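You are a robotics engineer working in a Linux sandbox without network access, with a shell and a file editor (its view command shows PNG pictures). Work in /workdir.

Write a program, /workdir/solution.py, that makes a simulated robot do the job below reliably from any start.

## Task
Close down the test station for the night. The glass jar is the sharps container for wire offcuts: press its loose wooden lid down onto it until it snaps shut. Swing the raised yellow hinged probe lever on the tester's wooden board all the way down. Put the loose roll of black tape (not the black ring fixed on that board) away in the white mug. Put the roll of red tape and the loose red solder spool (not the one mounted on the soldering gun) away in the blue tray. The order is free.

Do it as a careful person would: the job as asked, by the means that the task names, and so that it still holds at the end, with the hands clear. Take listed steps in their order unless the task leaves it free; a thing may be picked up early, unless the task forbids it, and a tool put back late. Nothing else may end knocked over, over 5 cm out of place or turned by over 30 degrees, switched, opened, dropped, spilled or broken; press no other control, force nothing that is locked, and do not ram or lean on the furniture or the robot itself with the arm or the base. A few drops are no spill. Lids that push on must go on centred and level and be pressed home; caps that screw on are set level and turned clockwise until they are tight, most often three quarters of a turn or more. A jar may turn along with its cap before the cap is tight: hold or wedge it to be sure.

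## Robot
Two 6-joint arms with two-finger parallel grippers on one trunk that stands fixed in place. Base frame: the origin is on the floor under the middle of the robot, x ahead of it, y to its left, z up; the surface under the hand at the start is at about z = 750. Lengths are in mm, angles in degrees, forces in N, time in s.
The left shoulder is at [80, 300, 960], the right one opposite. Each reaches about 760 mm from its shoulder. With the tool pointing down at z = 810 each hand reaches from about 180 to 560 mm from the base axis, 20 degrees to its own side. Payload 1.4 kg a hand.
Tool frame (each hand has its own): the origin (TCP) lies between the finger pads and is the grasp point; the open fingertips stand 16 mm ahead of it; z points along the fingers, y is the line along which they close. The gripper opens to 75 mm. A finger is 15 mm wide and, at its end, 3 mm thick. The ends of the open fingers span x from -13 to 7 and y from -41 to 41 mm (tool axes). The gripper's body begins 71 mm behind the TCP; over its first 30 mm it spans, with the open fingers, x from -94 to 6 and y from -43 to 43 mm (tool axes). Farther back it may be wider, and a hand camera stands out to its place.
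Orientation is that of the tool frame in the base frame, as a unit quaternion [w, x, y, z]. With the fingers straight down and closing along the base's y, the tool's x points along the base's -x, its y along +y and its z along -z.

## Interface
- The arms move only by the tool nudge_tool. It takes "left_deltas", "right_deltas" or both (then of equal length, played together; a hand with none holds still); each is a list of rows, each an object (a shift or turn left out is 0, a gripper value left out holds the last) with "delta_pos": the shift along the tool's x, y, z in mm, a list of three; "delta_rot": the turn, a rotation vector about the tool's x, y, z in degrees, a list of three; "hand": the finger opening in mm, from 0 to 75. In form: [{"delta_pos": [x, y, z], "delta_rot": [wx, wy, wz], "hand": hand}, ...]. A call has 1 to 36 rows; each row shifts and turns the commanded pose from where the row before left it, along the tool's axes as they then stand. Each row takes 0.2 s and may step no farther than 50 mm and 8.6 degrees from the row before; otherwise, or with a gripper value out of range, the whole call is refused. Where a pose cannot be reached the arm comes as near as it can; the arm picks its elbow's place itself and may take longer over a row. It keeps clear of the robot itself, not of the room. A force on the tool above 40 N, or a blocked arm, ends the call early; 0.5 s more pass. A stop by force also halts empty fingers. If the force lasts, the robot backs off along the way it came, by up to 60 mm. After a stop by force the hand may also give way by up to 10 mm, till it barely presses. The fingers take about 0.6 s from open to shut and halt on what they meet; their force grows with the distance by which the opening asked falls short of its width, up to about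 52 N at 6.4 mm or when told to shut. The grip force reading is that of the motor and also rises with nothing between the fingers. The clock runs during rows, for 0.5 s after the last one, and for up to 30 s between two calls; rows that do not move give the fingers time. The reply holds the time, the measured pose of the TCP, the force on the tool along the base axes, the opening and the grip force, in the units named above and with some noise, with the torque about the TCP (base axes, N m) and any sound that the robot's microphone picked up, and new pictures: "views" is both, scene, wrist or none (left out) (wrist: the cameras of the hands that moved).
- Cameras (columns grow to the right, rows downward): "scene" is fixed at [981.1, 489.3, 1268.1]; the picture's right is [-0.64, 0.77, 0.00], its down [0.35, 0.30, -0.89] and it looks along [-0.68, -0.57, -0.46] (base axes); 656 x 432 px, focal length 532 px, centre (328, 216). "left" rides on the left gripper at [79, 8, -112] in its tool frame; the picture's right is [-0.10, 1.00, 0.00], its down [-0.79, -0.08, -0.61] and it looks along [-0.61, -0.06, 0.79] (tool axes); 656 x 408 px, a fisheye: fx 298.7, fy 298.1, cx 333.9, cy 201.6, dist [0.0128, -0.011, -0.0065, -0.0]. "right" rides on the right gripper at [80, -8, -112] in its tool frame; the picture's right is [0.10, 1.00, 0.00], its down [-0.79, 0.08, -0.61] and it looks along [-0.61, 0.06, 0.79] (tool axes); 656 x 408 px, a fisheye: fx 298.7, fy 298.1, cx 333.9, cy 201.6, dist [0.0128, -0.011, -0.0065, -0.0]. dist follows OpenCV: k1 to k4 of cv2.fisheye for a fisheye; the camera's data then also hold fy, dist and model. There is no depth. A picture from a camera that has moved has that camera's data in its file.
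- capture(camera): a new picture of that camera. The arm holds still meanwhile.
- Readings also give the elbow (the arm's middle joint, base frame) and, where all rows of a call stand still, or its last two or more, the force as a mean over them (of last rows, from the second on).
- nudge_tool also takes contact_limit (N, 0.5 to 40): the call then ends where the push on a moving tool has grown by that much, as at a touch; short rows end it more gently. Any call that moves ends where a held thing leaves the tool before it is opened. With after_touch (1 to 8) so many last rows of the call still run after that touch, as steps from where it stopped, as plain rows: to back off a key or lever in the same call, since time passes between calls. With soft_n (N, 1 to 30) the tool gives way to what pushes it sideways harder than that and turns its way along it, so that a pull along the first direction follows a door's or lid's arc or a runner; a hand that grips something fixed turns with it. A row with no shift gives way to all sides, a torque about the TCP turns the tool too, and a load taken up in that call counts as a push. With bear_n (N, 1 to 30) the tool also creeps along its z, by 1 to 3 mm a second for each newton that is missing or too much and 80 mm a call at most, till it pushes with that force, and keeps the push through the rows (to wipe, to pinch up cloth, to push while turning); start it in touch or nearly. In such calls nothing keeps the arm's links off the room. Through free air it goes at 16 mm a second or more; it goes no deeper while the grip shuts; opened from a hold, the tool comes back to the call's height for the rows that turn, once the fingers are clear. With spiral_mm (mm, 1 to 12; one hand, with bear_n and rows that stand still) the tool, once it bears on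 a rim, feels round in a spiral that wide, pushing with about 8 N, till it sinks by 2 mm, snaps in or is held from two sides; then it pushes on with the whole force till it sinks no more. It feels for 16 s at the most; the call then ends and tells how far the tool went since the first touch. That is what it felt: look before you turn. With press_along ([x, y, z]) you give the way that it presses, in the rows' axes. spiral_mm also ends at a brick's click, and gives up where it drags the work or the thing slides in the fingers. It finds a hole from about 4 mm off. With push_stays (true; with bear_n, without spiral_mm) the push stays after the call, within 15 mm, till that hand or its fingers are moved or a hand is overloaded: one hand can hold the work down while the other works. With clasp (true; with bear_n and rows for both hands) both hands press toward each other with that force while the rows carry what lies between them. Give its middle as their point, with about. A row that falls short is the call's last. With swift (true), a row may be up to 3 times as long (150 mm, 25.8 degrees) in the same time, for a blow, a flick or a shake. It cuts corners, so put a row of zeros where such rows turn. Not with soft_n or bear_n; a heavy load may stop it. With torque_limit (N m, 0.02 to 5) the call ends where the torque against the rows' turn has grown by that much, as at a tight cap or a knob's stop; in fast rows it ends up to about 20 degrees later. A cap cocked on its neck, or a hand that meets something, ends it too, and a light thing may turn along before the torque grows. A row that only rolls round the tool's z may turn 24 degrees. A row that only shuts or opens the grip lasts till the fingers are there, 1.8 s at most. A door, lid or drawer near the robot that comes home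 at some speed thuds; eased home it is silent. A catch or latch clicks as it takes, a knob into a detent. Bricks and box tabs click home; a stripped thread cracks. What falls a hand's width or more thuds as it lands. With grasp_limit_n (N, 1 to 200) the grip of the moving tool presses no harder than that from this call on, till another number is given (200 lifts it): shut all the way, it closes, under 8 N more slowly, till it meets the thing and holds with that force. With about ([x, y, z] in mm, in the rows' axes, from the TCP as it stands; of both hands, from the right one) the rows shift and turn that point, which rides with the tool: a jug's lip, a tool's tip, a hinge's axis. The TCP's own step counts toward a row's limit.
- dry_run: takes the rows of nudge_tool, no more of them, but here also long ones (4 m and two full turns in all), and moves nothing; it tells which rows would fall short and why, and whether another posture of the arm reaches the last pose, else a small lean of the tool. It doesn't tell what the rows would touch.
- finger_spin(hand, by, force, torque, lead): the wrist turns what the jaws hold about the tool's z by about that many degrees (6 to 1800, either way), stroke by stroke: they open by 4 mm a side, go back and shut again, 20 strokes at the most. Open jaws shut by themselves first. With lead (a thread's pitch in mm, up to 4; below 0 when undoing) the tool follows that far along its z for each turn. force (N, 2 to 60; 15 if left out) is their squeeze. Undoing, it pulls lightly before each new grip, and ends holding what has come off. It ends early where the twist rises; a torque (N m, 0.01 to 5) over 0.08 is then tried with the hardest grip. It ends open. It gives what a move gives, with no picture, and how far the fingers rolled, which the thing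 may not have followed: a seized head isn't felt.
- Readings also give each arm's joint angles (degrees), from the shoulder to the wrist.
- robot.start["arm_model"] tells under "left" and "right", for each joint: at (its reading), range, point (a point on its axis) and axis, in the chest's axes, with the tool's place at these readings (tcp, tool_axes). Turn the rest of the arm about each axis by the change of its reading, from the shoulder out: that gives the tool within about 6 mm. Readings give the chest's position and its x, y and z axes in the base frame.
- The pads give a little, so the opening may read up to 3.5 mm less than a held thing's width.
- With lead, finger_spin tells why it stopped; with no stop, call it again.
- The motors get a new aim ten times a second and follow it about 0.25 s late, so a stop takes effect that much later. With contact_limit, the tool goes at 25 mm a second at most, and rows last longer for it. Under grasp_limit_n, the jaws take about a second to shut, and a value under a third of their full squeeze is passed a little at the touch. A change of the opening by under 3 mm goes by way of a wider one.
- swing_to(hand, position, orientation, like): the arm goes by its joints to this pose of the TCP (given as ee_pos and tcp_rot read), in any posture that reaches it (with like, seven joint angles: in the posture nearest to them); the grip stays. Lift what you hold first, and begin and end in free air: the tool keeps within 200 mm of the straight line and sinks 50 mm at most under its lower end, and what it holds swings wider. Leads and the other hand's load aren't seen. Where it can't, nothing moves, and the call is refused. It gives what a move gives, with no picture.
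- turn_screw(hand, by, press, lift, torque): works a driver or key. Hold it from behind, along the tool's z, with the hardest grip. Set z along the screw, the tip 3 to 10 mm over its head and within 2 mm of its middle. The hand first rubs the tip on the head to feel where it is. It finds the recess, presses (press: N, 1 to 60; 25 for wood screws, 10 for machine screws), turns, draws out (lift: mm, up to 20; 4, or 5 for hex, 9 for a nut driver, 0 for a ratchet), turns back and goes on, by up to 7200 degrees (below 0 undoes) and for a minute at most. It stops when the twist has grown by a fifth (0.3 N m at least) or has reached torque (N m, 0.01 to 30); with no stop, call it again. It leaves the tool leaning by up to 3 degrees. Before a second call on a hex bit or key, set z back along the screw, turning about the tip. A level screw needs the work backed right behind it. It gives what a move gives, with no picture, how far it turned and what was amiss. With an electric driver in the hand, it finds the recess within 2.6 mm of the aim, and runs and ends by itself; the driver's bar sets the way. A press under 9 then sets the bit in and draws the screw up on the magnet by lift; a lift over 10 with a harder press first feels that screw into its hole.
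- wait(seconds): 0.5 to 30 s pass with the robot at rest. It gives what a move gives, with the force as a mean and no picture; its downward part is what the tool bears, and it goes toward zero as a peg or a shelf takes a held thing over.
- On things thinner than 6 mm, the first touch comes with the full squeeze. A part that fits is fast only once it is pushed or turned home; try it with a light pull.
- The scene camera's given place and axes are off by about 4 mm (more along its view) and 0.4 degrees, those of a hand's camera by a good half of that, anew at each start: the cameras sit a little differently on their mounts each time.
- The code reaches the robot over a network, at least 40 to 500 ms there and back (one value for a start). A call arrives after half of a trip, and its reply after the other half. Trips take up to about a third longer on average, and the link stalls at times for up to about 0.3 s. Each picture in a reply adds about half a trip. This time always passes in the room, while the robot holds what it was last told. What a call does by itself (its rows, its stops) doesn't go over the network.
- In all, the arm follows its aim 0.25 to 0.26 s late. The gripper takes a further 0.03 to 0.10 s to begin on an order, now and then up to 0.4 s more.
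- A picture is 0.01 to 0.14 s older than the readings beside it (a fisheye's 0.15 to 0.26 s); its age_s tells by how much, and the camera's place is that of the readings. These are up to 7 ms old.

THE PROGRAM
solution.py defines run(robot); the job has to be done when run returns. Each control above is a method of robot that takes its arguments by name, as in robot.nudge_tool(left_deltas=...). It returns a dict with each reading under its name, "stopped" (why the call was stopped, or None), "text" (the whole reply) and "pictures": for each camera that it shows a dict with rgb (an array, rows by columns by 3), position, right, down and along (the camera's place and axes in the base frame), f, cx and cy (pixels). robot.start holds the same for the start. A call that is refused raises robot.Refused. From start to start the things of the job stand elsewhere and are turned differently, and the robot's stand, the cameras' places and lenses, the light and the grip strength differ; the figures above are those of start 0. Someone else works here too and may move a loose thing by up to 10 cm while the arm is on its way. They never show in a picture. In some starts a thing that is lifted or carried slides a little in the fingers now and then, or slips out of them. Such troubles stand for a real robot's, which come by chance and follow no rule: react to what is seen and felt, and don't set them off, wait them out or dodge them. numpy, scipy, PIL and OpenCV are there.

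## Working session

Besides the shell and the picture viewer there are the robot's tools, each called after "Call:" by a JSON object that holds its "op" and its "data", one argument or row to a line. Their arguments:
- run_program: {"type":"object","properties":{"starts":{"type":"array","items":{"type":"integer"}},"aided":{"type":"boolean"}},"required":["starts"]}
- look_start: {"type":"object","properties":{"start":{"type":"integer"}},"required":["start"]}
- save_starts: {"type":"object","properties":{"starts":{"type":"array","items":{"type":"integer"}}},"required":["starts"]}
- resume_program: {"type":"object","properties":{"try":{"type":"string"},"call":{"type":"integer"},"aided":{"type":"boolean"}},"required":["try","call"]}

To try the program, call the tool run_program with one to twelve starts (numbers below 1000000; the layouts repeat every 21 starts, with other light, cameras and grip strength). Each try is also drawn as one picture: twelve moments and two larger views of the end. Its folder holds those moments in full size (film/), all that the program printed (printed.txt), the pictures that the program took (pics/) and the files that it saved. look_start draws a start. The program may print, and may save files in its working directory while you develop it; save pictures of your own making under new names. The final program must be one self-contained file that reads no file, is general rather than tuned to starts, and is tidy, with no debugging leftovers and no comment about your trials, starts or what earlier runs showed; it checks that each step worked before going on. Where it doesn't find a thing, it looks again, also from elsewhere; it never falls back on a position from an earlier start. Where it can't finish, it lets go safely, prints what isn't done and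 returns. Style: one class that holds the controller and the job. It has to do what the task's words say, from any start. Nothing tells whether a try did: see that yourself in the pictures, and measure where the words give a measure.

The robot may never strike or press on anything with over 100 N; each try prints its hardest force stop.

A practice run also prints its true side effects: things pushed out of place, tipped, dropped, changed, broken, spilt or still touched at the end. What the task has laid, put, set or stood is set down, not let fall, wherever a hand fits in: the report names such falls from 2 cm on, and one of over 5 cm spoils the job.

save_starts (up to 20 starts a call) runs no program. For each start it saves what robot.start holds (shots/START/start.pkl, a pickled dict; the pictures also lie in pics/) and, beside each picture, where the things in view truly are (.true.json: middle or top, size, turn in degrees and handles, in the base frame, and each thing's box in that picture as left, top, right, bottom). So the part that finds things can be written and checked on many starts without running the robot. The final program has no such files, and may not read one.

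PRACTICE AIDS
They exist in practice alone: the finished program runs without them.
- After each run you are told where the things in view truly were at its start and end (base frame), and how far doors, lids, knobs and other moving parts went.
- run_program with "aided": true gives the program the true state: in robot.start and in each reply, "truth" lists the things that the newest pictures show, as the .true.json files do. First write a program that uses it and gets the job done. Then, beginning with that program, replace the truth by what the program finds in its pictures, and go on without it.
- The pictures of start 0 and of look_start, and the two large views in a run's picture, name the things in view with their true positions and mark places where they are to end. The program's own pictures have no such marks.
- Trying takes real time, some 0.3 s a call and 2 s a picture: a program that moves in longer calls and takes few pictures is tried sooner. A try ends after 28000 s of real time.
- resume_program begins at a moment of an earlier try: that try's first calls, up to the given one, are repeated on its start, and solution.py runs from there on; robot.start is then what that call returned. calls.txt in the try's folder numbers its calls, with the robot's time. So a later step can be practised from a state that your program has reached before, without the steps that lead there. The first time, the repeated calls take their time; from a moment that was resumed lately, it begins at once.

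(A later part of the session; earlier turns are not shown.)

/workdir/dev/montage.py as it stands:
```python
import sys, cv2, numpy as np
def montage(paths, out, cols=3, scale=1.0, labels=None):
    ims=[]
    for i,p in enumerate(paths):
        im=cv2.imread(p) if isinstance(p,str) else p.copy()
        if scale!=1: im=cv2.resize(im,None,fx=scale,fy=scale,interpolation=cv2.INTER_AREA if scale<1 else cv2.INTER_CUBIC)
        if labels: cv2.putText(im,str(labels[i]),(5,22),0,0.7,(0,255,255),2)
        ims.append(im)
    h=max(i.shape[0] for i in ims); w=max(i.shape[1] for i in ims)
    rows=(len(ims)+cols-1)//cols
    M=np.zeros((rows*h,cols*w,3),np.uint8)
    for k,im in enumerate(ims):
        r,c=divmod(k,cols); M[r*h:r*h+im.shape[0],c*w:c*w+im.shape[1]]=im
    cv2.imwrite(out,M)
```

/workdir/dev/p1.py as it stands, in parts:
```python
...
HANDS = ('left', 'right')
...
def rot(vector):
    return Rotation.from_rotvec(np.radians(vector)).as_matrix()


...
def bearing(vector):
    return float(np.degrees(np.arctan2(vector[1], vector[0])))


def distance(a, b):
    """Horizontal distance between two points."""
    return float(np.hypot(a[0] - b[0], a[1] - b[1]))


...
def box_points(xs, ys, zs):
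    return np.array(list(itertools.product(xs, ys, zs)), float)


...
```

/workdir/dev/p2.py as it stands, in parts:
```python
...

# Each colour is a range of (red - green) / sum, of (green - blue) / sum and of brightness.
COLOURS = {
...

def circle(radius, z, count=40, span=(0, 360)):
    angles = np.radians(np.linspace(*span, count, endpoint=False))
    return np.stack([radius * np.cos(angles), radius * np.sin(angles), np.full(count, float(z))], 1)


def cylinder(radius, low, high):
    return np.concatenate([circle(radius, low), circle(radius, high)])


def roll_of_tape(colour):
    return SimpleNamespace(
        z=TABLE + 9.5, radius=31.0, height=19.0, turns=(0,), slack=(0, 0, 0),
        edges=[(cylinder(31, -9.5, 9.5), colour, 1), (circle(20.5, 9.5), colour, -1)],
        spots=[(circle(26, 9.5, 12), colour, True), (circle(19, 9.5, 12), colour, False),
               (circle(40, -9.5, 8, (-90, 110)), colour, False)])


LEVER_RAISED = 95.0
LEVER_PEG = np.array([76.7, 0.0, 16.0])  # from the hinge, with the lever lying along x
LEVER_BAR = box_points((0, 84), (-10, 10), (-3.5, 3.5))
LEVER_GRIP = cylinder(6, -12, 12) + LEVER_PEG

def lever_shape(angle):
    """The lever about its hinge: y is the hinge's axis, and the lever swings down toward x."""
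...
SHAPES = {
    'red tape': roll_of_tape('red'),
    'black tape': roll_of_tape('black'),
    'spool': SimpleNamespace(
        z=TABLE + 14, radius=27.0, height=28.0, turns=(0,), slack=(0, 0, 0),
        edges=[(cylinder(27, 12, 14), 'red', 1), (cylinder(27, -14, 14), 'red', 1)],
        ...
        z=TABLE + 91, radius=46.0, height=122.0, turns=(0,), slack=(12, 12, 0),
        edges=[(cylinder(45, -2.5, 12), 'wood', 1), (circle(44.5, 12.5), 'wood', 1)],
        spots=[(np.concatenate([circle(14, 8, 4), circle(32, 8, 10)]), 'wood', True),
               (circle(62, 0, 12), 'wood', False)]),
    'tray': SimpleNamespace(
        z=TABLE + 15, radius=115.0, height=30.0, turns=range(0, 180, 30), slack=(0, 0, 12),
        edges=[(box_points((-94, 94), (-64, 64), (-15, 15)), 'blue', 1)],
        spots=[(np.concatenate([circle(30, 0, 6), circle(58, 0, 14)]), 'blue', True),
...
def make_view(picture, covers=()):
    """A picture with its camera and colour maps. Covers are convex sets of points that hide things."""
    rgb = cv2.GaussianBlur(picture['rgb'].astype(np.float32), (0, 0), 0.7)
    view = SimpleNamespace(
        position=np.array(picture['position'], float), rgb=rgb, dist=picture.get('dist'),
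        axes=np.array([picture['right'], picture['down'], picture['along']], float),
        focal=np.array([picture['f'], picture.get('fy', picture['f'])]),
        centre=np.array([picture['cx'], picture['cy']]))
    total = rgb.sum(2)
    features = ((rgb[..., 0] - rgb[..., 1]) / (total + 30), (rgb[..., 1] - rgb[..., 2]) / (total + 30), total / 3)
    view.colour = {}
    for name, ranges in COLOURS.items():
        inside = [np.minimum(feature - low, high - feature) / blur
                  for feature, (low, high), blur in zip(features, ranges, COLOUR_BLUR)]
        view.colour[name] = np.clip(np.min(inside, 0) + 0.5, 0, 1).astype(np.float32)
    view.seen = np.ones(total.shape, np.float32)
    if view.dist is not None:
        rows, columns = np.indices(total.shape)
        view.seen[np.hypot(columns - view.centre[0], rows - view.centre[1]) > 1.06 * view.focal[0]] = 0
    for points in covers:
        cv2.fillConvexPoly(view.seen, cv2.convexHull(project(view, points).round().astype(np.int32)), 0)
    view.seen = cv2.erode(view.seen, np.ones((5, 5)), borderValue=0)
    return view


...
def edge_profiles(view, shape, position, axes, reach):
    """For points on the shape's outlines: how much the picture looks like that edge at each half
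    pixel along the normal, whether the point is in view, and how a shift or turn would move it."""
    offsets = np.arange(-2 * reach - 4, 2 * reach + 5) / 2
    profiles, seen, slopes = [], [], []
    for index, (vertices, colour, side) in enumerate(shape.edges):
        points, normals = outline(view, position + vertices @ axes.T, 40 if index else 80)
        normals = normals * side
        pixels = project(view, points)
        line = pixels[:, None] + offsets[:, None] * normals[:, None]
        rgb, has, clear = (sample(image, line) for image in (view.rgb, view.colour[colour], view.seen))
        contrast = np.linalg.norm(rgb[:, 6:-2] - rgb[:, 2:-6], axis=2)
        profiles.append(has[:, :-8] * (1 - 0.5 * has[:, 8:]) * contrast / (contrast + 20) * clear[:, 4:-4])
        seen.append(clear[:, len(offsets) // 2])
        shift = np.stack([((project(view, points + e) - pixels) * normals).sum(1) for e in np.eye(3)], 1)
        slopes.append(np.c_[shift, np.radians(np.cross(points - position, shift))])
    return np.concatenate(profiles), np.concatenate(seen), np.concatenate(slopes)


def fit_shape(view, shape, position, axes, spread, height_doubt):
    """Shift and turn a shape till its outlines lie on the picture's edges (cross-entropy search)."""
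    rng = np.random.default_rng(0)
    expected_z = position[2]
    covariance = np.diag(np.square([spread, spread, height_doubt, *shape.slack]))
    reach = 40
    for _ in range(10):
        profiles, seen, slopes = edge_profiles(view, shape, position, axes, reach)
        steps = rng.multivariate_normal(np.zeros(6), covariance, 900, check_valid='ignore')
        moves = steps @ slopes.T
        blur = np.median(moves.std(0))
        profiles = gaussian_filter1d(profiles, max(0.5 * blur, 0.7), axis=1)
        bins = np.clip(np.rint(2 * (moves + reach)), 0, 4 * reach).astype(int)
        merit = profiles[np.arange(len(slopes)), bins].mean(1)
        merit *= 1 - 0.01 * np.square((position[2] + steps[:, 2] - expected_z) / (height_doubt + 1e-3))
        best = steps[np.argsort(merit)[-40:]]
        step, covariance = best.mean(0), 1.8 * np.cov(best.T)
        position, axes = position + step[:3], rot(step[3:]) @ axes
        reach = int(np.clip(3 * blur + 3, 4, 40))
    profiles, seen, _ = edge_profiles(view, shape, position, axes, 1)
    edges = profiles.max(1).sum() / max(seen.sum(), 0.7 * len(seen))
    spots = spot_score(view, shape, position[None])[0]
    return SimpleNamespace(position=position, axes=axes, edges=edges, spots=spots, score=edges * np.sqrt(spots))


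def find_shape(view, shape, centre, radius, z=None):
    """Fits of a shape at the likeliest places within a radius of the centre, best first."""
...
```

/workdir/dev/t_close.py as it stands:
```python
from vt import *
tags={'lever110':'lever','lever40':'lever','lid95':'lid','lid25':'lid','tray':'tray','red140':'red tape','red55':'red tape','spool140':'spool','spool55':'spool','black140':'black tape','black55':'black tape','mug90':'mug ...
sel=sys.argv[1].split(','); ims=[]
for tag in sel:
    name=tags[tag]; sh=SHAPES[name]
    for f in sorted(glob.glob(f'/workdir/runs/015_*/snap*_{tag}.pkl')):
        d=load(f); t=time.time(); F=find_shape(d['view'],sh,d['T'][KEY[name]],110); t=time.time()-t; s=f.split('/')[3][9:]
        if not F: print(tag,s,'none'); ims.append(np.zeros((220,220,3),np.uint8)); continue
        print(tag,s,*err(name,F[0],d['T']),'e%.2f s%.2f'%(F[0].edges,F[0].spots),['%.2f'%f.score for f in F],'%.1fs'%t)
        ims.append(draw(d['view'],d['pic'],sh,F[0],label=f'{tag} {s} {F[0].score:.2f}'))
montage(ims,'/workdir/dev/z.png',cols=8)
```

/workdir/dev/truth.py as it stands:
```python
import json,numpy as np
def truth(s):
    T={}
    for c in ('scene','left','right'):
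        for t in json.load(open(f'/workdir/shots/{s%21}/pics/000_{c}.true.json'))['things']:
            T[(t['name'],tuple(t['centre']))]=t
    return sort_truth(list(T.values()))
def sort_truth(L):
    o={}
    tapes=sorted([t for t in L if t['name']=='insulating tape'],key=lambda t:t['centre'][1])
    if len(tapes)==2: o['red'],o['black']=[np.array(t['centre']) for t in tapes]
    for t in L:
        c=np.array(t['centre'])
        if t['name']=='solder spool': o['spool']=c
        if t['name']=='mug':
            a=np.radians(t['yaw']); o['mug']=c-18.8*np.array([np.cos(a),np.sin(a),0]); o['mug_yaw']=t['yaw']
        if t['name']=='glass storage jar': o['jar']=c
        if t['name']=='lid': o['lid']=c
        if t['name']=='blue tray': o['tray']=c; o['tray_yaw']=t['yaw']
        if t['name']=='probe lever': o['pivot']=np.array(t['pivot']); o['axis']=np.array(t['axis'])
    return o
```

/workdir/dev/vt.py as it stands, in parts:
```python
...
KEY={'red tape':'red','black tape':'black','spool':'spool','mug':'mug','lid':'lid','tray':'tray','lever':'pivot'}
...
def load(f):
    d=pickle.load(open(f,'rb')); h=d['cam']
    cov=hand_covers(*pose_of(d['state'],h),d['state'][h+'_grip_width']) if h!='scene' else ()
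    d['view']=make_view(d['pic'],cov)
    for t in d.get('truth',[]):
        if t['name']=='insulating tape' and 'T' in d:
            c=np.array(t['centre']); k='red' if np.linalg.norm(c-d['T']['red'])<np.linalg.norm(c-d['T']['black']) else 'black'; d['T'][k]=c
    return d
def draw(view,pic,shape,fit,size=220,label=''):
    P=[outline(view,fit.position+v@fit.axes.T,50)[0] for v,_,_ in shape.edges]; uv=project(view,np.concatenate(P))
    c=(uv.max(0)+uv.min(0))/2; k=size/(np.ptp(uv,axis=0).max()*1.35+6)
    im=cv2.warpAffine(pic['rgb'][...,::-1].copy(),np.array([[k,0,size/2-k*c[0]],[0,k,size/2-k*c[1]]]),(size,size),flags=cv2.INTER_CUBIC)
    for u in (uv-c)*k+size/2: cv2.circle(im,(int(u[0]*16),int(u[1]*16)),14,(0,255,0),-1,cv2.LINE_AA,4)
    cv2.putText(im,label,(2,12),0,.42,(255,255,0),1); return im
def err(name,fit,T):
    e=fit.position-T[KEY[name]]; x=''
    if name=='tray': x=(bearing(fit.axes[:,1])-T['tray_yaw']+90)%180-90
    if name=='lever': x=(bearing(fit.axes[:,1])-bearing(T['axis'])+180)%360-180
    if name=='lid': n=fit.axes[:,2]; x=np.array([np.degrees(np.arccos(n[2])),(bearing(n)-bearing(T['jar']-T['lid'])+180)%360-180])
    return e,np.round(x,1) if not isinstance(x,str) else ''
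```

View /workdir/dev/z.png

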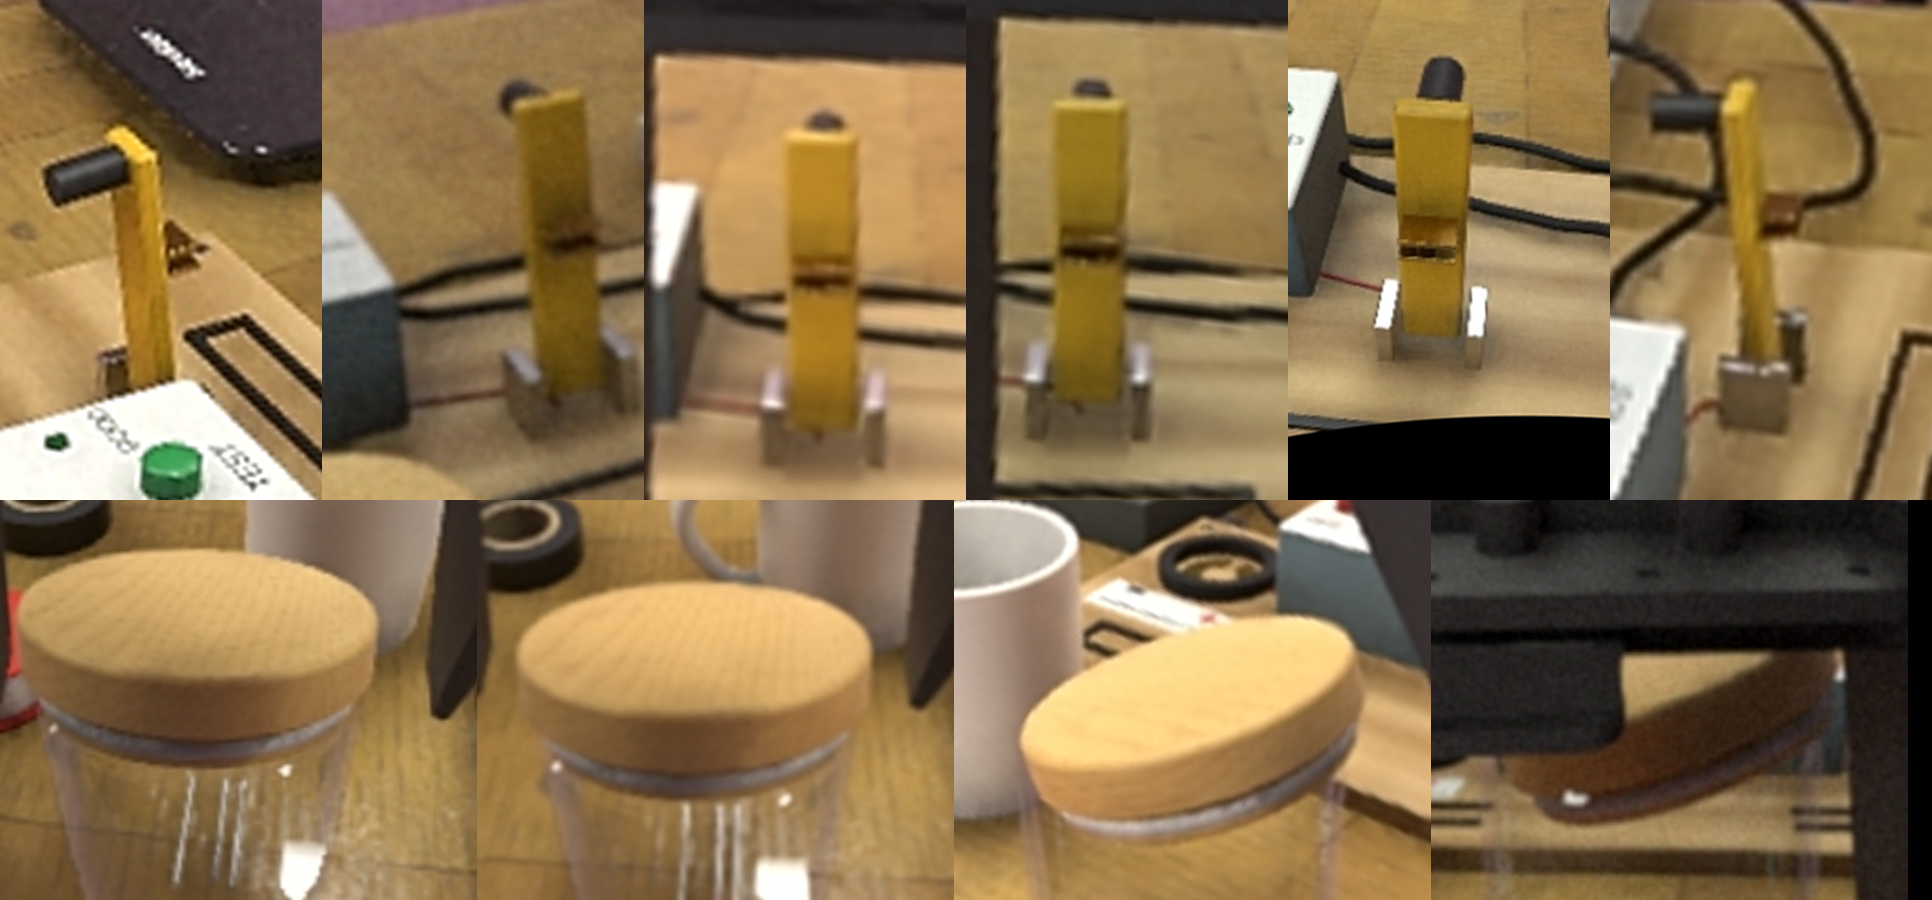

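```bash
cd /workdir/dev; python3 - <<'E'
s=open('p2.py').read()
a=s.index('# Each colour'); b=s.index('def circle')
s=s[:a]+'''# Each colour is a range of (red - green) / sum, of (green - blue) / sum and of brightness,
# the last as a multiple of the wooden table's.
COLOURS = {
    'red': ((0.17, 1.0), (-0.08, 0.11), (0.25, 9)),
    'blue': ((-1.0, -0.04), (-1.0, -0.06), (0.2, 9)),
    'yellow': ((0.04, 0.26), (0.215, 1.0), (0.3, 9)),
    'white': ((-0.03, 0.07), (-0.015, 0.07), (0.7, 9)),
    'black': ((-0.05, 0.09), (-0.05, 0.09), (-1, 0.85)),
    'wood': ((0.03, 0.2), (0.075, 0.22), (0.4, 9)),
    'pale wood': ((0.02, 0.13), (0.085, 0.19), (1.25, 9)),
}
COLOUR_BLUR = (0.04, 0.04, 0.3)


'''+s[b:]
s=s.replace("""    features = ((rgb[..., 0] - rgb[..., 1]) / (total + 30), (rgb[..., 1] - rgb[..., 2]) / (total + 30), total / 3)
""","""    reddish, yellowish = np.moveaxis(-np.diff(rgb, axis=2), 2, 0) / (total + 30)
    wooden = (reddish > 0.03) & (reddish < 0.2) & (yellowish > 0.1)
    features = (reddish, yellowish, total / np.median(total[wooden] if wooden.any() else total))
""")
s=s.replace("""edges=[(cylinder(45, -2.5, 12), 'wood', 1), (circle(44.5, 12.5), 'wood', 1)],
        spots=[(np.concatenate([circle(14, 8, 4), circle(32, 8, 10)]), 'wood', True),
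               (circle(62, 0, 12), 'wood', False)]),""","""edges=[(circle(44, 12), 'pale wood', 1),
               (np.concatenate([cylinder(45, -2.5, 10.5), circle(43, 12.5)]), 'wood', 1)],
        spots=[(np.concatenate([circle(14, 12, 4), circle(30, 12, 10)]), 'pale wood', True),
               (circle(66, 5, 12), 'pale wood', False)]),""")
s=s.replace("box_points((0, 84), (-10, 10), (-3.5, 3.5))","box_points((0, 90), (-10, 10), (-3.5, 3.5))")
s=s.replace("enumerate(shape.edges)","enumerate(shape.edges)")
open('p2.py','w').write(s)
E
cat > t_lev.py <<'E'
from vt import *
import vt
D=[load(f) for t in('lever40','lever110','tray') for f in sorted(glob.glob(f'/workdir/runs/015_*/snap*_{t}.pkl'))]+[load(f) for f in sorted(glob.glob(f'/workdir/runs/015_*/snap*_all.pkl'))]
def ev(L0=0,L=90,W=10,Th=3.5,px=76.7,pz0=4,pz1=28,pr=6):
    vt.LEVER_BAR=box_points((L0,L),(-W,W),(-Th,Th)); vt.LEVER_GRIP=cylinder(pr,pz0,pz1)+[px,0,0]; sh=lever_shape(95); sc=[];E=[]
    for d in D:
        T=d['T']; f=fit_shape(d['view'],sh,T['pivot'],rot([0,0,bearing(T['axis'])-90]),6,8 if d['cam']!='scene' else 0); sc.append(f.edges); E.append(np.r_[err('lever',f,T)])
    E=np.array(E); return '%.3f'%np.mean(sc),np.median(E[:8],0),np.median(E[8:16],0),np.median(abs(E[:,3]))
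for k,vs in dict(L=(84,87,90,93),W=(9,11),Th=(3,4.5),px=(73,80,83),pz1=(22,25,31),pr=(5,7)).items():
    for v in vs: print(k,v,*ev(**{k:v}))
E
python3 t_lev.py; python3 t_close.py lid25,lid95,tray
```

```text
L 84 0.337 [ 14.6  -8.6 -11.4   9.6] [ 16.6  -9.  -11.8   4.2] 8.95
L 87 0.331 [ 14.3  -9.1 -14.3   9.8] [ 17.9  -8.4 -11.9   8.6] 8.55
L 90 0.328 [14.5 -9.6 -7.  10.1] [ 18.1  -9.1 -16.    8.2] 8.25
L 93 0.315 [14.9 -9.8  2.3 11.2] [ 17.1  -8.8 -12.7   6.3] 8.2
W 9 0.339 [ 6.  -2.4 -6.1 11.5] [ 6.4 -0.9 -3.5  9.4] 10.15
W 11 0.299 [ 20.2 -13.6 -25.1  -0.1] [ 24.5 -13.4 -29.4   3.2] 7.5
Th 3 0.329 [13.1 -8.9 -4.5 10.1] [ 17.4  -8.5 -14.8   7.2] 8.2
Th 4.5 0.322 [ 18.8 -10.  -17.    9.7] [ 16.6  -9.4 -18.6   6.1] 9.0
px 73 0.337 [ 13.4  -9.6 -15.2   9.9] [ 17.9  -8.7 -16.    8.7] 8.8
px 80 0.336 [ 14.4  -9.7 -15.2   9.9] [ 18.3  -9.  -16.1   8.4] 9.149999999999999
px 83 0.331 [14.8 -9.7 -9.3  9.4] [ 18.5  -9.1 -16.6   6.8] 8.7
pz1 22 0.329 [14.  -9.5 -6.1  9.9] [ 17.4  -8.5 -15.4   8.9] 7.7
pz1 25 0.330 [ 13.9  -9.6 -15.4  10.2] [ 17.3  -8.9 -15.5   7.6] 8.05
pz1 31 0.333 [ 13.6  -9.5 -14.9   9.7] [ 17.9  -9.1 -15.9   8.2] 8.7
pr 5 0.330 [14.2 -9.6 -5.5 10.6] [ 17.9  -8.5 -15.    8.4] 9.2
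pr 7 0.326 [14.8 -9.6 -7.6 10. ] [ 17.8  -8.8 -15.3   7. ] 8.75
lid25 21 [-0.4  7.2  3.1] [16.8  2.6] e0.58 s0.60 ['0.45', '0.20', '0.17', '0.04'] 0.1s
lid25 23 [-3.7  4.3  7.7] [17.1 -6.8] e0.57 s0.56 ['0.43', '0.24', '0.23', '0.07'] 0.1s
lid25 24 [-0.2 -2.6 -3. ] [19.8 -1.3] e0.60 s0.54 ['0.44', '0.31', '0.10', '0.06'] 0.1s
lid25 27 [-0.5 14.3 10.1] [ 15. -17.] e0.54 s0.58 ['0.42', '0.14', '0.13', '0.08'] 0.1s
lid25 30 [ 0.1 -3.4 -2.9] [20.7  0.5] e0.64 s0.50 ['0.45', '0.15', '0.10', '0.09'] 0.1s
lid25 33 [-0.3  3.9 -1.8] [ 19.3 -11.6] e0.60 s0.53 ['0.43', '0.16', '0.15', '0.14'] 0.1s
lid25 36 [-1.  -0.7 -1.9] [19.8 -1.4] e0.52 s0.54 ['0.38', '0.18', '0.09', '0.08'] 0.1s
lid25 40 [ 1.1 13.6  5.9] [15.8 -7.1] e0.56 s0.58 ['0.43', '0.28', '0.07', '0.05'] 0.1s
lid95 21 [2.9 8.9 2.7] [15.9  3.1] e0.65 s0.92 ['0.63'] 0.0s
lid95 23 [-0.4  8.2  6.6] [16.1 -5.8] e0.69 s0.90 ['0.65'] 0.0s
lid95 24 [-2.4 -2.1 -4.1] [19.2 -0.6] e0.68 s0.80 ['0.61', '0.13'] 0.0s
lid95 27 [ 2.5 18.7 11.6] [ 14.6 -16.3] e0.70 s0.90 ['0.66'] 0.0s
lid95 30 [-0.1 -4.3 -5.4] [20.2  1.5] e0.68 s0.77 ['0.60', '0.14', '0.12'] 0.1s
lid95 33 [ 0.2  4.2 -2.9] [ 18.9 -11.4] e0.71 s0.78 ['0.63', '0.12', '0.10'] 0.1s
lid95 36 [ 0.1  0.1 -4. ] [19.2 -0.2] e0.62 s0.81 ['0.56'] 0.0s
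lid95 40 [ 6.3 16.   5.2] [14.8 -6. ] e0.67 s0.93 ['0.65', '0.07'] 0.0s
tray 21 [ 0.1 -2.5  2.8] 1.0 e0.70 s0.95 ['0.68', '0.68'] 0.2s
tray 23 [-2.5 -7.3  4.7] 2.0 e0.73 s0.95 ['0.71', '0.71'] 0.2s
tray 24 [ -6.5 -27.5   5.4] 0.5 e0.60 s0.90 ['0.57'] 0.1s
tray 27 [-6.4  4.2 -3. ] -0.9 e0.72 s0.95 ['0.70', '0.48'] 0.2s
tray 30 [-3.7  4.6  1.1] -0.2 e0.69 s0.95 ['0.67', '0.47'] 0.2s
tray 33 [ 0.3  1.  -0.7] 2.9 e0.74 s0.95 ['0.72', '0.66'] 0.2s
tray 36 [ -0.6 -16.2  12.3] 0.8 e0.74 s0.87 ['0.69', '0.42'] 0.2s
tray 40 [ 2.7 -7.9  2.3] 1.3 e0.69 s0.95 ['0.67', '0.46'] 0.2s
```

View /workdir/dev/z.png

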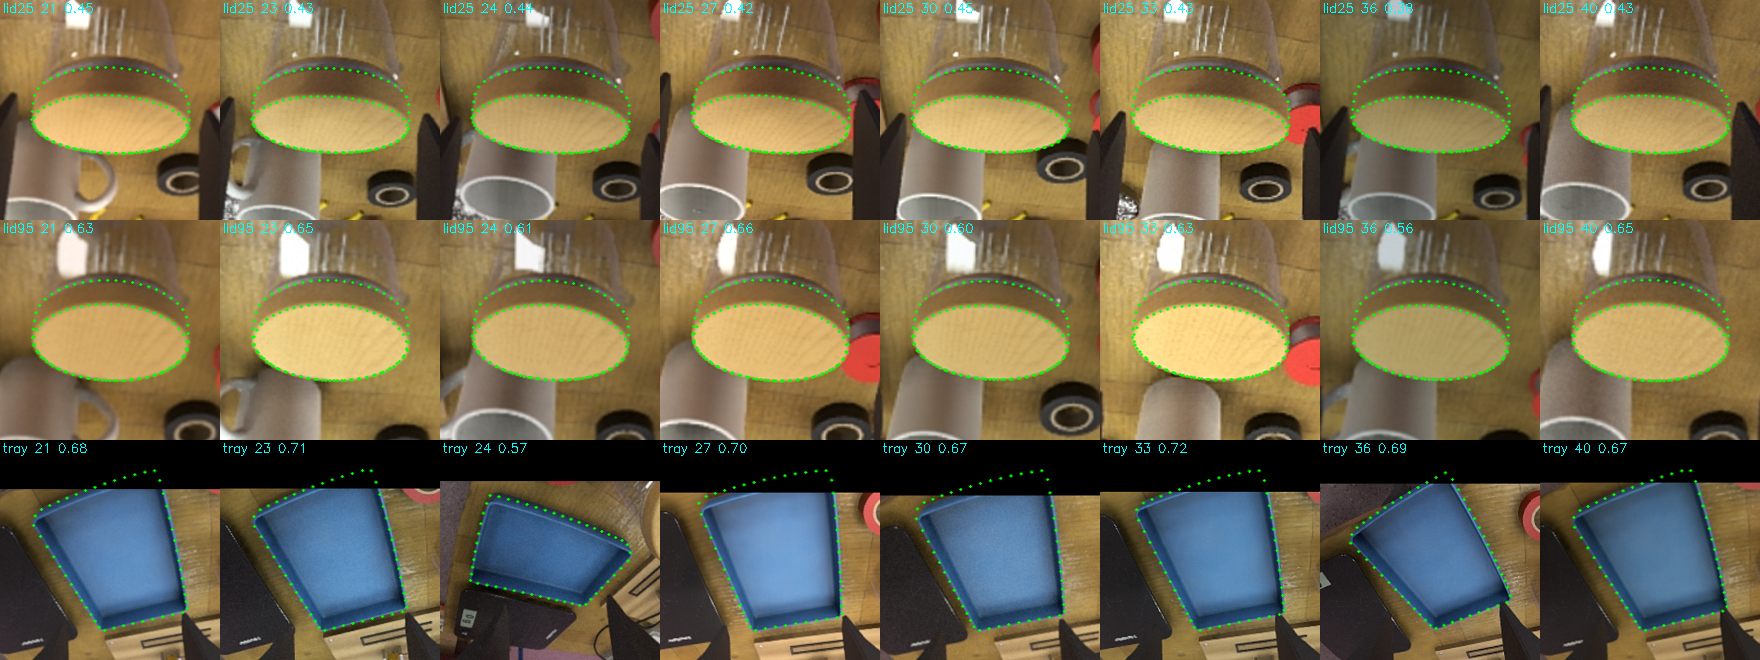

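```bash
cd /workdir/dev; cat > t_lev2.py <<'E'
from vt import *
import vt
fs=[f'015_start{s}/snap_{t}' for s,t in ((21,'003_right_lever40'),(27,'003_right_lever40'),(36,'002_right_lever110'),(27,'007_left_tray'),(24,'000_scene_all'),(23,'000_scene_all'),(33,'000_scene_all'))]
vt.LEVER_BAR=box_points((-3,87),(-9,9),(-3.5,3.5)); vt.LEVER_GRIP=cylinder(6,4,26)+[77,0,0]; sh=lever_shape(95); ims=[];im2=[]
for f in fs:
    d=load(f'/workdir/runs/{f}.pkl'); T=d['T']; v=d['view']
    F=fit_shape(v,sh,T['pivot'],rot([0,0,bearing(T['axis'])-90]),6,8 if d['cam']!='scene' else 0); print(f,err('lever',F,T),F.edges)
    ims.append(draw(v,d['pic'],sh,F,280)); im2.append(draw(v,{'rgb':(np.stack([v.colour['yellow'],0*v.seen,v.colour['black']],2)*255).astype('uint8')},sh,F,280))
montage(ims+im2,'z.png',cols=7)
E
python3 t_lev2.py
```

```text
015_start21/snap_003_right_lever40 (array([ 6.9, -3.2, -4.6]), np.float64(13.7)) 0.3521981
015_start27/snap_003_right_lever40 (array([-2.7, 19.9, 16.2]), np.float64(63.2)) 0.27018133
015_start36/snap_002_right_lever110 (array([ 2.9, -4.9,  2.4]), np.float64(2.3)) 0.389692
015_start27/snap_007_left_tray (array([-8.6,  0.7, -9.2]), np.float64(-1.9)) 0.42953104
015_start24/snap_000_scene_all (array([ -0.9, -14. ,   0. ]), np.float64(1.7)) 0.33723068
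015_start23/snap_000_scene_all (array([  0.6, -16.2,   0. ]), np.float64(-18.4)) 0.24727157
015_start33/snap_000_scene_all (array([  4.6, -13.9,   0. ]), np.float64(-8.1)) 0.25645635
```

View /workdir/dev/z.png

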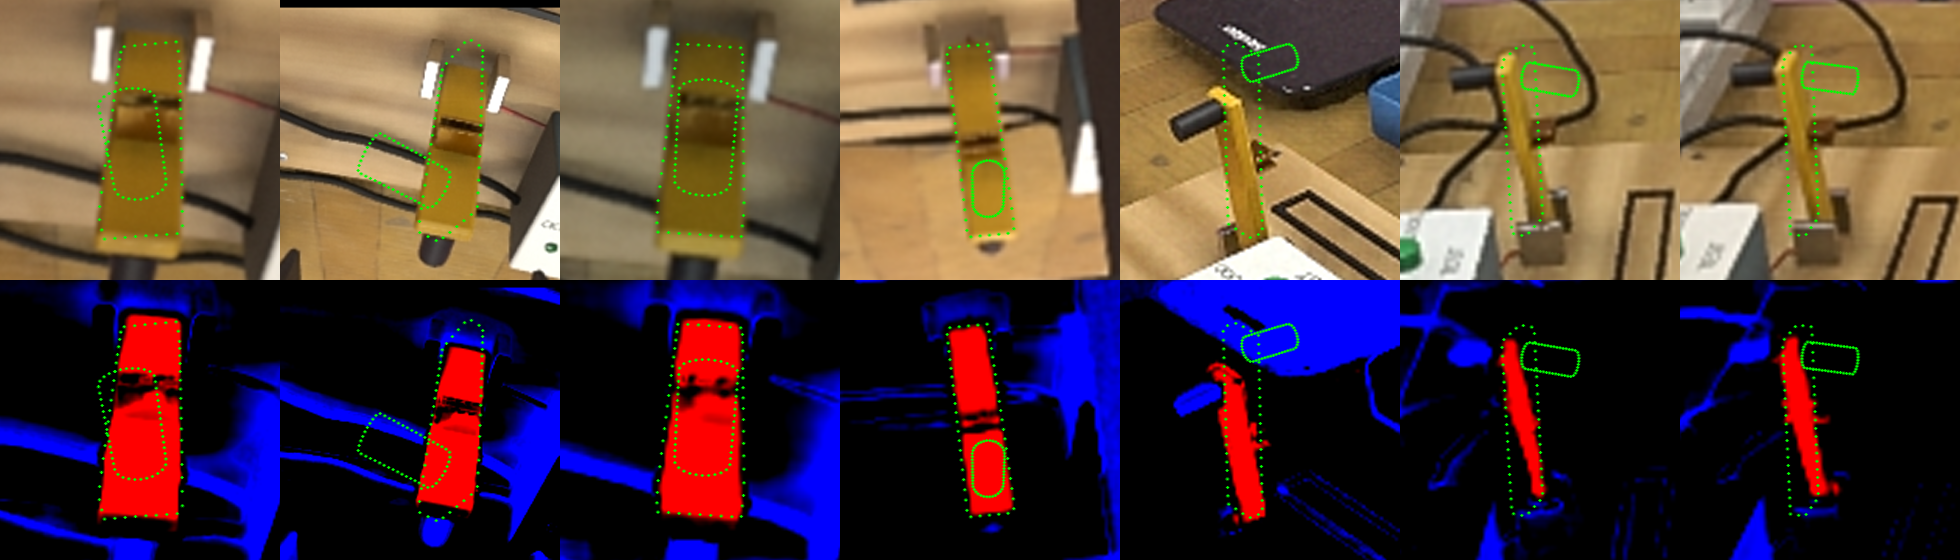

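```bash
cd /workdir/dev; sed -i "s/(bearing(fit.axes\[:,1\])-bearing(T\['axis'\])+180)%360-180/(bearing(-fit.axes[:,1])-bearing(T['axis'])+180)%360-180/" vt.py; sed -i "s/bearing(T\['axis'\])-90/bearing(T['axis'])+90/" t_lev.py t_lev2.py
python3 - <<'E'
s=open('p2.py').read()
s=s.replace("(0.215, 1.0), (0.3, 9)","(0.2, 1.0), (0.3, 9)")
s=s.replace("""    expected_z = position[2]
    covariance = np.diag(np.square([spread, spread, height_doubt, *shape.slack]))
""","""    lean = 0.3 * height_doubt
    doubt = np.array([spread, spread, height_doubt, *np.hypot(shape.slack, (lean, lean, 0))])
    weights = np.array([0, 0, 1, 1, 1, 0]) / (doubt + 1e-3)
    moved, covariance = np.zeros(6), np.diag(doubt ** 2)
""")
s=s.replace("""        merit *= 1 - 0.01 * np.square((position[2] + steps[:, 2] - expected_z) / (height_doubt + 1e-3))
""","""        merit *= 1 - 0.008 * np.square((moved + steps) * weights).sum(1)
""")
s=s.replace("""        position, axes = position + step[:3], rot(step[3:]) @ axes
""","""        position, axes, moved = position + step[:3], rot(step[3:]) @ axes, moved + step
""")
s=s.replace("edges=[(box_points((-94, 94), (-64, 64), (-15, 15)), 'blue', 1)]","edges=[(np.r_[box_points((-94, 94), (-64, 64), [15]), box_points((-90, 90), (-60, 60), [-15])], 'blue', 1)]")
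open('p2.py','w').write(s)
s=open('t_lev.py').read()
s=s.replace("def ev(L0=0,L=90,W=10,Th=3.5,px=76.7,pz0=4,pz1=28,pr=6)","def ev(L0=0,L=88,W=9,Th=3.5,px=78,pz0=4,pz1=26,pr=6)").replace("dict(L=(84,87,90,93),W=(9,11),Th=(3,4.5),px=(73,80,83),pz1=(22,25,31),pr=(5,7))","dict(L0=(-4,0,3),L=(85,91),W=(8.5,9.5,10),Th=(3,4.5),px=(75,81),pz1=(23,29),pr=(5,5.5,6.5))")
open('t_lev.py','w').write(s)
E
python3 t_lev.py
```

```text
L0 -4 0.477 [ 3.5  0.3 -2.4 -0.1] [ 5.6 -0.2 -2.9  0.1] 1.85
L0 0 0.484 [ 1.5  2.2 -1.3 -0.1] [ 3.3  1.4 -2.6  0.3] 2.45
L0 3 0.486 [-0.3  3.7 -0.4 -0.1] [ 2.2  2.4 -3.7  0.5] 1.2999999999999998
L 85 0.507 [ 1.4  2.2 -1.5 -0.2] [ 3.6  1.2 -1.6  0.2] 2.1
L 91 0.466 [ 1.6  2.1 -1.8 -0.8] [ 3.1  2.1 -0.1 -0.2] 2.75
W 8.5 0.466 [-1.4  4.3  1.1  0.4] [-0.6  4.7  2.7  0.7] 3.1
W 9.5 0.478 [ 2.9  1.1 -3.7  0.2] [ 4.5 -1.  -4.5  0.2] 1.7999999999999998
W 10 0.471 [ 6.9 -2.1 -6.5  0.2] [ 9.7 -2.6 -5.4 -0.7] 2.55
Th 3 0.487 [ 1.   2.7 -1.  -0.1] [ 2.8  2.  -1.9  0.2] 1.5499999999999998
Th 4.5 0.475 [ 2.6  1.  -2.8  0.6] [ 4.6  1.3 -1.5 -0. ] 2.1
px 75 0.474 [ 0.   3.1  1.3 -0.1] [ 2.9  1.5 -3.9  0.7] 2.45
px 81 0.505 [ 2.7  0.9 -4.6 -0.2] [ 4.2  0.9 -2.2  0.1] 1.9
pz1 23 0.483 [ 2.3  1.6 -0.4 -0.3] [ 4.6  0.7  1.2 -0.8] 3.15
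pz1 29 0.486 [ 2.5  1.2 -4.3  0.3] [ 3.8  1.2 -2.   0.4] 2.25
pr 5 0.485 [0.6 2.8 1.2 0.2] [ 2.3  3.1  2.9 -0.6] 2.5999999999999996
pr 5.5 0.484 [ 1.1  2.4 -0.7  0.2] [2.7 3.  0.2 0.3] 2.2
pr 6.5 0.482 [ 2.1  1.8 -2.7 -0.2] [ 4.1  1.1 -3.9  0.3] 2.5
```

```bash
cd /workdir/dev; cat >> t_lev.py <<'E'
E
python3 - <<'E'
s=open('t_lev.py').read()
s=s[:s.index('for k,vs')]+'''
P=dict(L0=0,L=85,W=9,Th=3.5,px=79,pz0=4,pz1=26,pr=6); best=float(ev(**P)[0])
for it in range(2):
    for k,st in dict(L0=2,L=1.5,Th=.5,px=1.5,pz1=2,pr=.5).items():
        for sg in (1,-1):
            while True:
                Q=dict(P); Q[k]+=sg*st; v=float(ev(**Q)[0])
                if v>best: best,P=v,Q
                else: break
    print(P,*ev(**P))
'''
open('t_lev.py','w').write(s)
E
python3 t_lev.py
```

```text
{'L0': 6, 'L': 80.5, 'W': 9, 'Th': 2.5, 'px': 80.5, 'pz0': 4, 'pz1': 24, 'pr': 4.5} 0.559 [-3.8  7.1  3.8 -0.1] [-3.4  8.3  7.8 -1. ] 2.0
{'L0': 6, 'L': 79.0, 'W': 9, 'Th': 2.5, 'px': 80.5, 'pz0': 4, 'pz1': 24, 'pr': 4.5} 0.563 [-3.9  7.   3.4 -0.2] [-3.3  8.1  7.2 -1.1] 1.9
```

```bash
cd /workdir/dev; python3 - <<'E'
s=open('p2.py').read()
s=s.replace("LEVER_PEG = np.array([76.7, 0.0, 16.0])","LEVER_PEG = np.array([78.0, 0.0, 15.0])").replace("box_points((0, 90), (-10, 10), (-3.5, 3.5))","box_points((2, 81), (-9.6, 9.6), (-3, 3))").replace("cylinder(6, -12, 12) + LEVER_PEG","cylinder(5.2, -11, 11) + LEVER_PEG")
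open('p2.py','w').write(s)
E
cat > t_scene.py <<'E'
from vt import *
from truth import truth
names=sys.argv[1].split(',') if len(sys.argv)>1 else list(SHAPES)
S=sorted(int(p.split('/')[-2]) for p in glob.glob('/workdir/shots/*/start.pkl'))
R={n:[] for n in names}; bad=[]
for s in S:
    pic=pickle.load(open(f'/workdir/shots/{s}/start.pkl','rb'))['pictures']['scene']; v=make_view(pic); T=truth(s)
    if s%21==3: T['pivot']=np.array([595,-146,778.]); T['axis']=np.array([0,1.,0]); T['lid']=np.array([420,-24.7,844])
    for n in names:
        F=find_shape(v,SHAPES[n],np.array([450.,0,0]),400); ok=[f for f in F if distance(f.position,T[KEY[n]])<35]; no=[f for f in F if distance(f.position,T[KEY[n]])>=35]
        tp=ok[0].score if ok else 0; fp=no[0].score if no else 0
        e=err(n,ok[0],T) if ok else None
        R[n].append((s,tp,fp,e))
        if tp<max(fp*1.15,.3):
            if ok: bad.append(draw(v,pic,SHAPES[n],ok[0],160,f'{s} {n} T {ok[0].edges:.2f} {ok[0].spots:.2f}'))
            else: bad.append(draw(v,pic,SHAPES[n],SimpleNamespace(position=T[KEY[n]],axes=np.eye(3)),160,f'{s} {n} miss'))
            if fp>tp*.87 and no: bad.append(draw(v,pic,SHAPES[n],no[0],160,f'{s} {n} F {no[0].edges:.2f} {no[0].spots:.2f}'))
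for n in names:
    tp=np.array([r[1] for r in R[n]]); fp=np.array([r[2] for r in R[n]]); E=np.array([np.r_[r[3][0][:2],r[3][1] if not isinstance(r[3][1],str) else []] for r in R[n] if r[3] is not None and r[1]>.3])
    print(n,'tp%',100*np.percentile(tp,[0,5,20,50,90]),'fp%',100*np.percentile(fp,[50,90,100]),'wrong',(fp>tp).sum(),'err med',np.median(E,0),'sd',E.std(0),'max',abs(E).max(0))
if bad: montage(bad[:72],'z.png',cols=12)
E
time python3 t_scene.py
```

```text
red tape tp% [ 0.  31.5 43.9 52.  67. ] fp% [18.4 23.2 26.7] wrong 4 err med [-2.3 -2.5] sd [8.1 6.3] max [29.2 21. ]
black tape tp% [36.2 43.9 55.3 59.  62.5] fp% [31.5 43.  53.1] wrong 0 err med [ 0.4 -0.6] sd [6.6 5.7] max [18.9 19.7]
spool tp% [23.7 49.9 56.1 67.3 75.3] fp% [28.6 40.7 46.1] wrong 1 err med [ 0.2 -1.3] sd [6.9 6.1] max [22.1 20.6]
mug tp% [52.  59.4 63.2 69.9 75.2] fp% [27.3 39.8 48.1] wrong 0 err med [-2.7 -2.9] sd [6.4 6.6] max [24.9 27.3]
lid tp% [ 0.  46.1 63.9 72.  76.1] fp% [ 7.1 19.5 69. ] wrong 4 err med [-3.8 -4.2 19.6 -6.1] sd [7.3 6.8 1.4 6.5] max [21.8 23.9 22.  37.9]
tray tp% [ 0.   0.  15.  27.8 46.6] fp% [ 3.2 30.3 51.9] wrong 15 err med [-2.1 -3.9  0. ] sd [7.4 7.3 1.4] max [25.1 18.9  4.8]
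lever tp% [ 0.  43.2 50.  54.6 61.5] fp% [25.3 42.8 57.5] wrong 3 err med [-1.  -3.5  4.7] sd [ 7.7  9.9 12.8] max [23.  30.5 57. ]
real	1m49.376s
user	3m22.764s
sys	0m0.484s
```

View /workdir/dev/z.png

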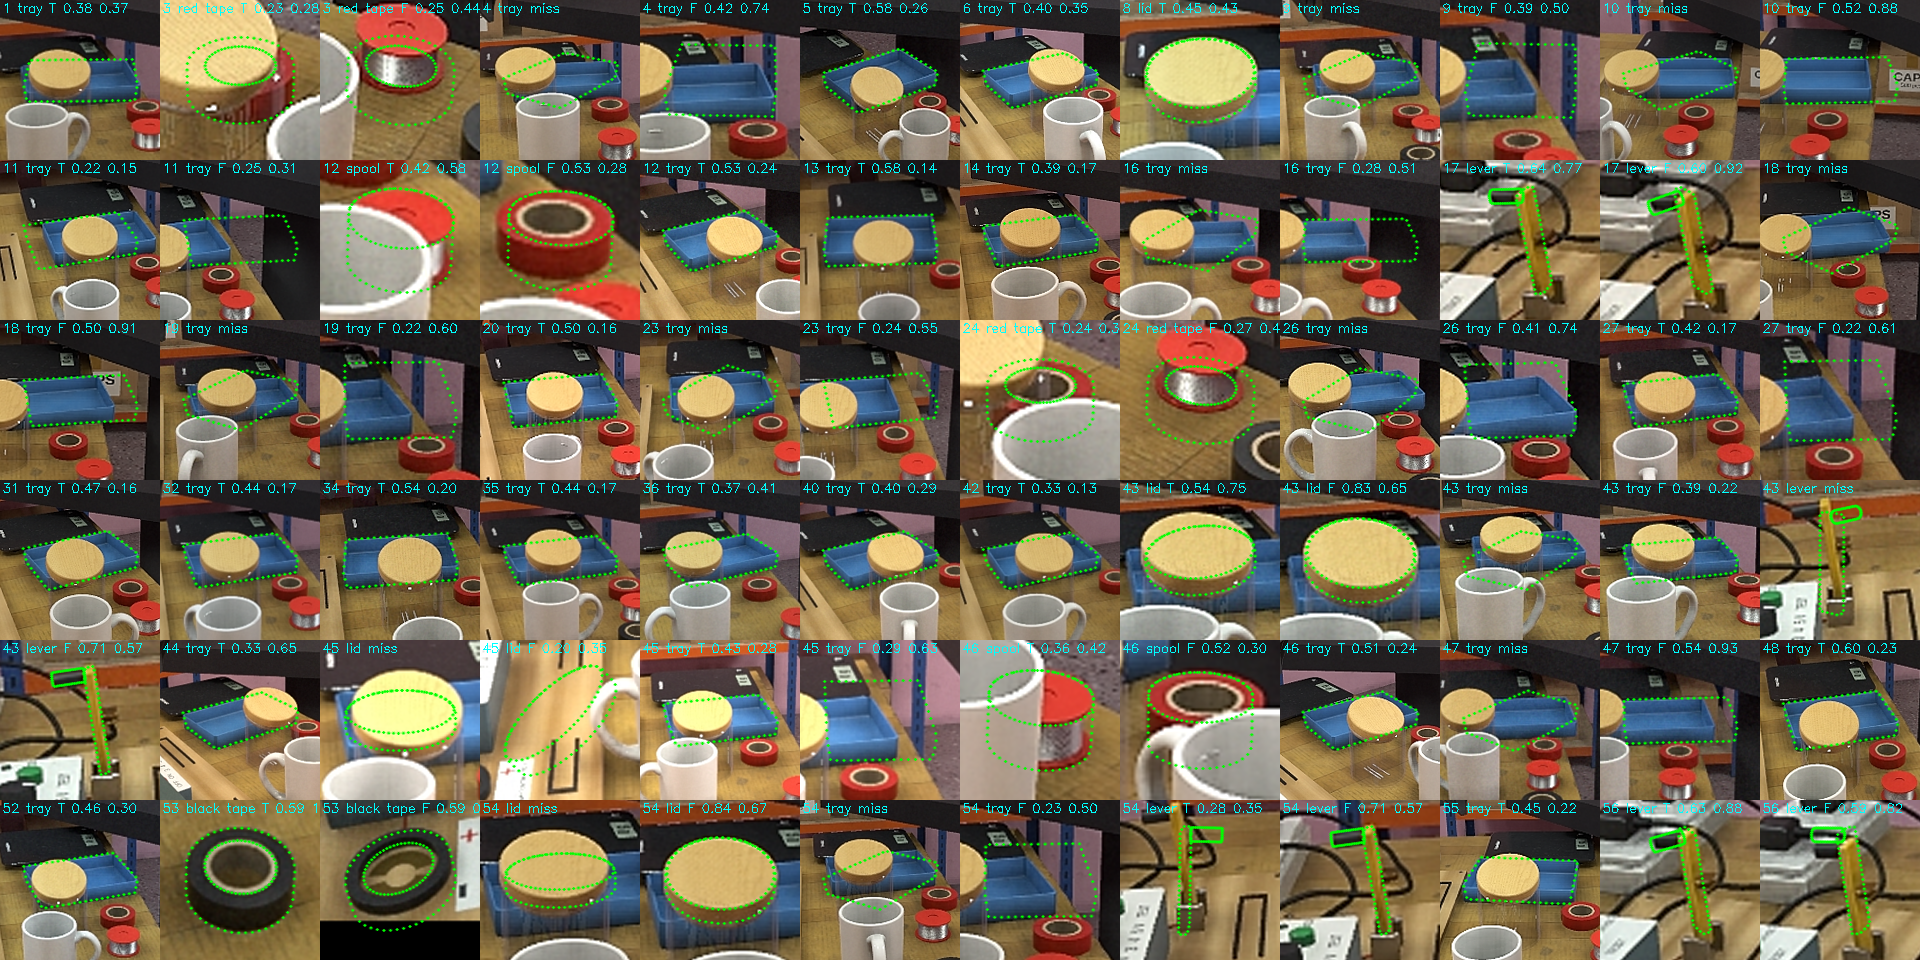

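```bash
cd /workdir/dev; python3 - <<'E'
s=open('p2.py').read()
s=s.replace("""edges=[(cylinder(31, -9.5, 9.5), colour, 1), (circle(20.5, 9.5), colour, -1)],
        spots=[(circle(26, 9.5, 12), colour, True), (circle(19, 9.5, 12), colour, False),
               (circle(40, -9.5, 8, (-90, 110)), colour, False)])""","""edges=[(cylinder(31, -9.5, 9.5), colour, 1), (circle(20.5, 9.5), colour, -1)],
        spots=[(circle(26, 9.5, 12), colour, True), (circle(19, 9.5, 12), colour, False),
               (circle(40, -9.5, 8, (-90, 110)), colour, False),
               (np.r_[circle(5, 9.5, 3), circle(11, 9.5, 8)], 'lit', False)])""")
s=s.replace("""    'wood':""","""    'lit': ((-1.0, 1.0), (-1.0, 1.0), (0.85, 9)),
    'wood':""")
open('p2.py','w').write(s)
E
cat > t_wrist.py <<'E'
from vt import *
from multiprocessing import Pool
names=sys.argv[1].split(',') if sys.argv[1]!='all' else list(SHAPES)
def job(f):
    cv2.setNumThreads(1); d=load(f); v=d['view']; T=d['T']; out=[]
    for n in names:
        F=find_shape(v,SHAPES[n],np.array([450.,0,0]),400); lim=60 if n!='tray' else 80
        ok=[x for x in F if distance(x.position,T[KEY[n]])<lim]; no=[x for x in F if distance(x.position,T[KEY[n]])>=lim]
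        lab=f.split('/')[3][9:]+' '+d['cam'][0]+d['tag']
        out.append((n,d['cam'],d['tag'],ok[0].score if ok else 0,no[0].score if no else 0,err(n,ok[0],T) if ok else None,draw(v,d['pic'],SHAPES[n],no[0],160,f'{n[:5]} {no[0].edges:.2f} {no[0].spots:.2f}') if no else None,lab))
    return out
R=sum(Pool(2).map(job,[f for g in sys.argv[2:] for f in sorted(glob.glob('/workdir/runs/'+g)) if 'scene' not in f]),[]); ims=[]
for n in names:
    r=[x for x in R if x[0]==n]
    print(n,'fp%',100*np.percentile([x[4] for x in r],[50,90,100]))
    for cam in HANDS: print('   survey',cam,np.array([round(100*x[3]) for x in r if x[1]==cam and x[2]=='survey']),'fp',np.array([round(100*x[4]) for x in r if x[1]==cam and x[2]=='survey']))
    for x in sorted(r,key=lambda x:-x[4])[:12]:
        im=x[6] if x[6] is not None else np.zeros((160,160,3),np.uint8); cv2.putText(im,x[7],(2,155),0,.42,(255,255,0),1); ims.append(im)
montage(ims,'z.png',cols=12)
E
export OMP_NUM_THREADS=1; time python3 t_wrist.py all '015_*/snap*.pkl'
```

```text
red tape fp% [ 0.   9.1 11.6]
   survey left [65 66 62 70 60 68 69 64] fp [ 0  0  0 11  0 10  9  8]
   survey right [59 62 53 55 58 60 57 60] fp [ 8  0  8  0 12  0  0  0]
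black tape fp% [10.3 24.9 29.8]
   survey left [52 35 25 51 57 58  0 31] fp [ 6 12 12  6  0 13  7  6]
   survey right [ 0  0 53  0  5  0  0  0] fp [21 28 15  9 10 14 12 28]
spool fp% [29.3 37.6 48.8]
   survey left [65 65 44 64 63 67 68 63] fp [22 32 25 35 22 31 25 27]
   survey right [ 0 63 68  0  0  0  0 48] fp [31 49 34 28 27 37 30 31]
mug fp% [18.7 25.9 40.6]
   survey left [56 57 57 52 44  0 60 56] fp [13 19 29 13 11 20  5  9]
   survey right [35 37 54  0 46 20 43 46] fp [ 2 10 37 26  9 13 20  9]
lid fp% [16.6 22.9 32.7]
   survey left [ 7 12 32 38  5 56  0 14] fp [19 20  0 22 19 20 16 23]
   survey right [61 63 54 52 59 52 55 65] fp [12 16 10 17  9 17  6 11]
tray fp% [ 0.   2.5 51.6]
   survey left [63 66 56 70 65 69 72 63] fp [0 0 0 0 0 0 0 0]
   survey right [72 74 56 75 70 77 66 73] fp [ 0  0  0  0  0  0  0 17]
lever fp% [10.  34.4 55.7]
   survey left [ 7 30  0  0 28  0  0 26] fp [ 9 16 21 21  0 20  8 26]
   survey right [53 57 22 27 57 51 54 53] fp [15  0 23  3 17  0  0  0]
real	1m56.219s
user	3m42.187s
sys	0m3.325s
```

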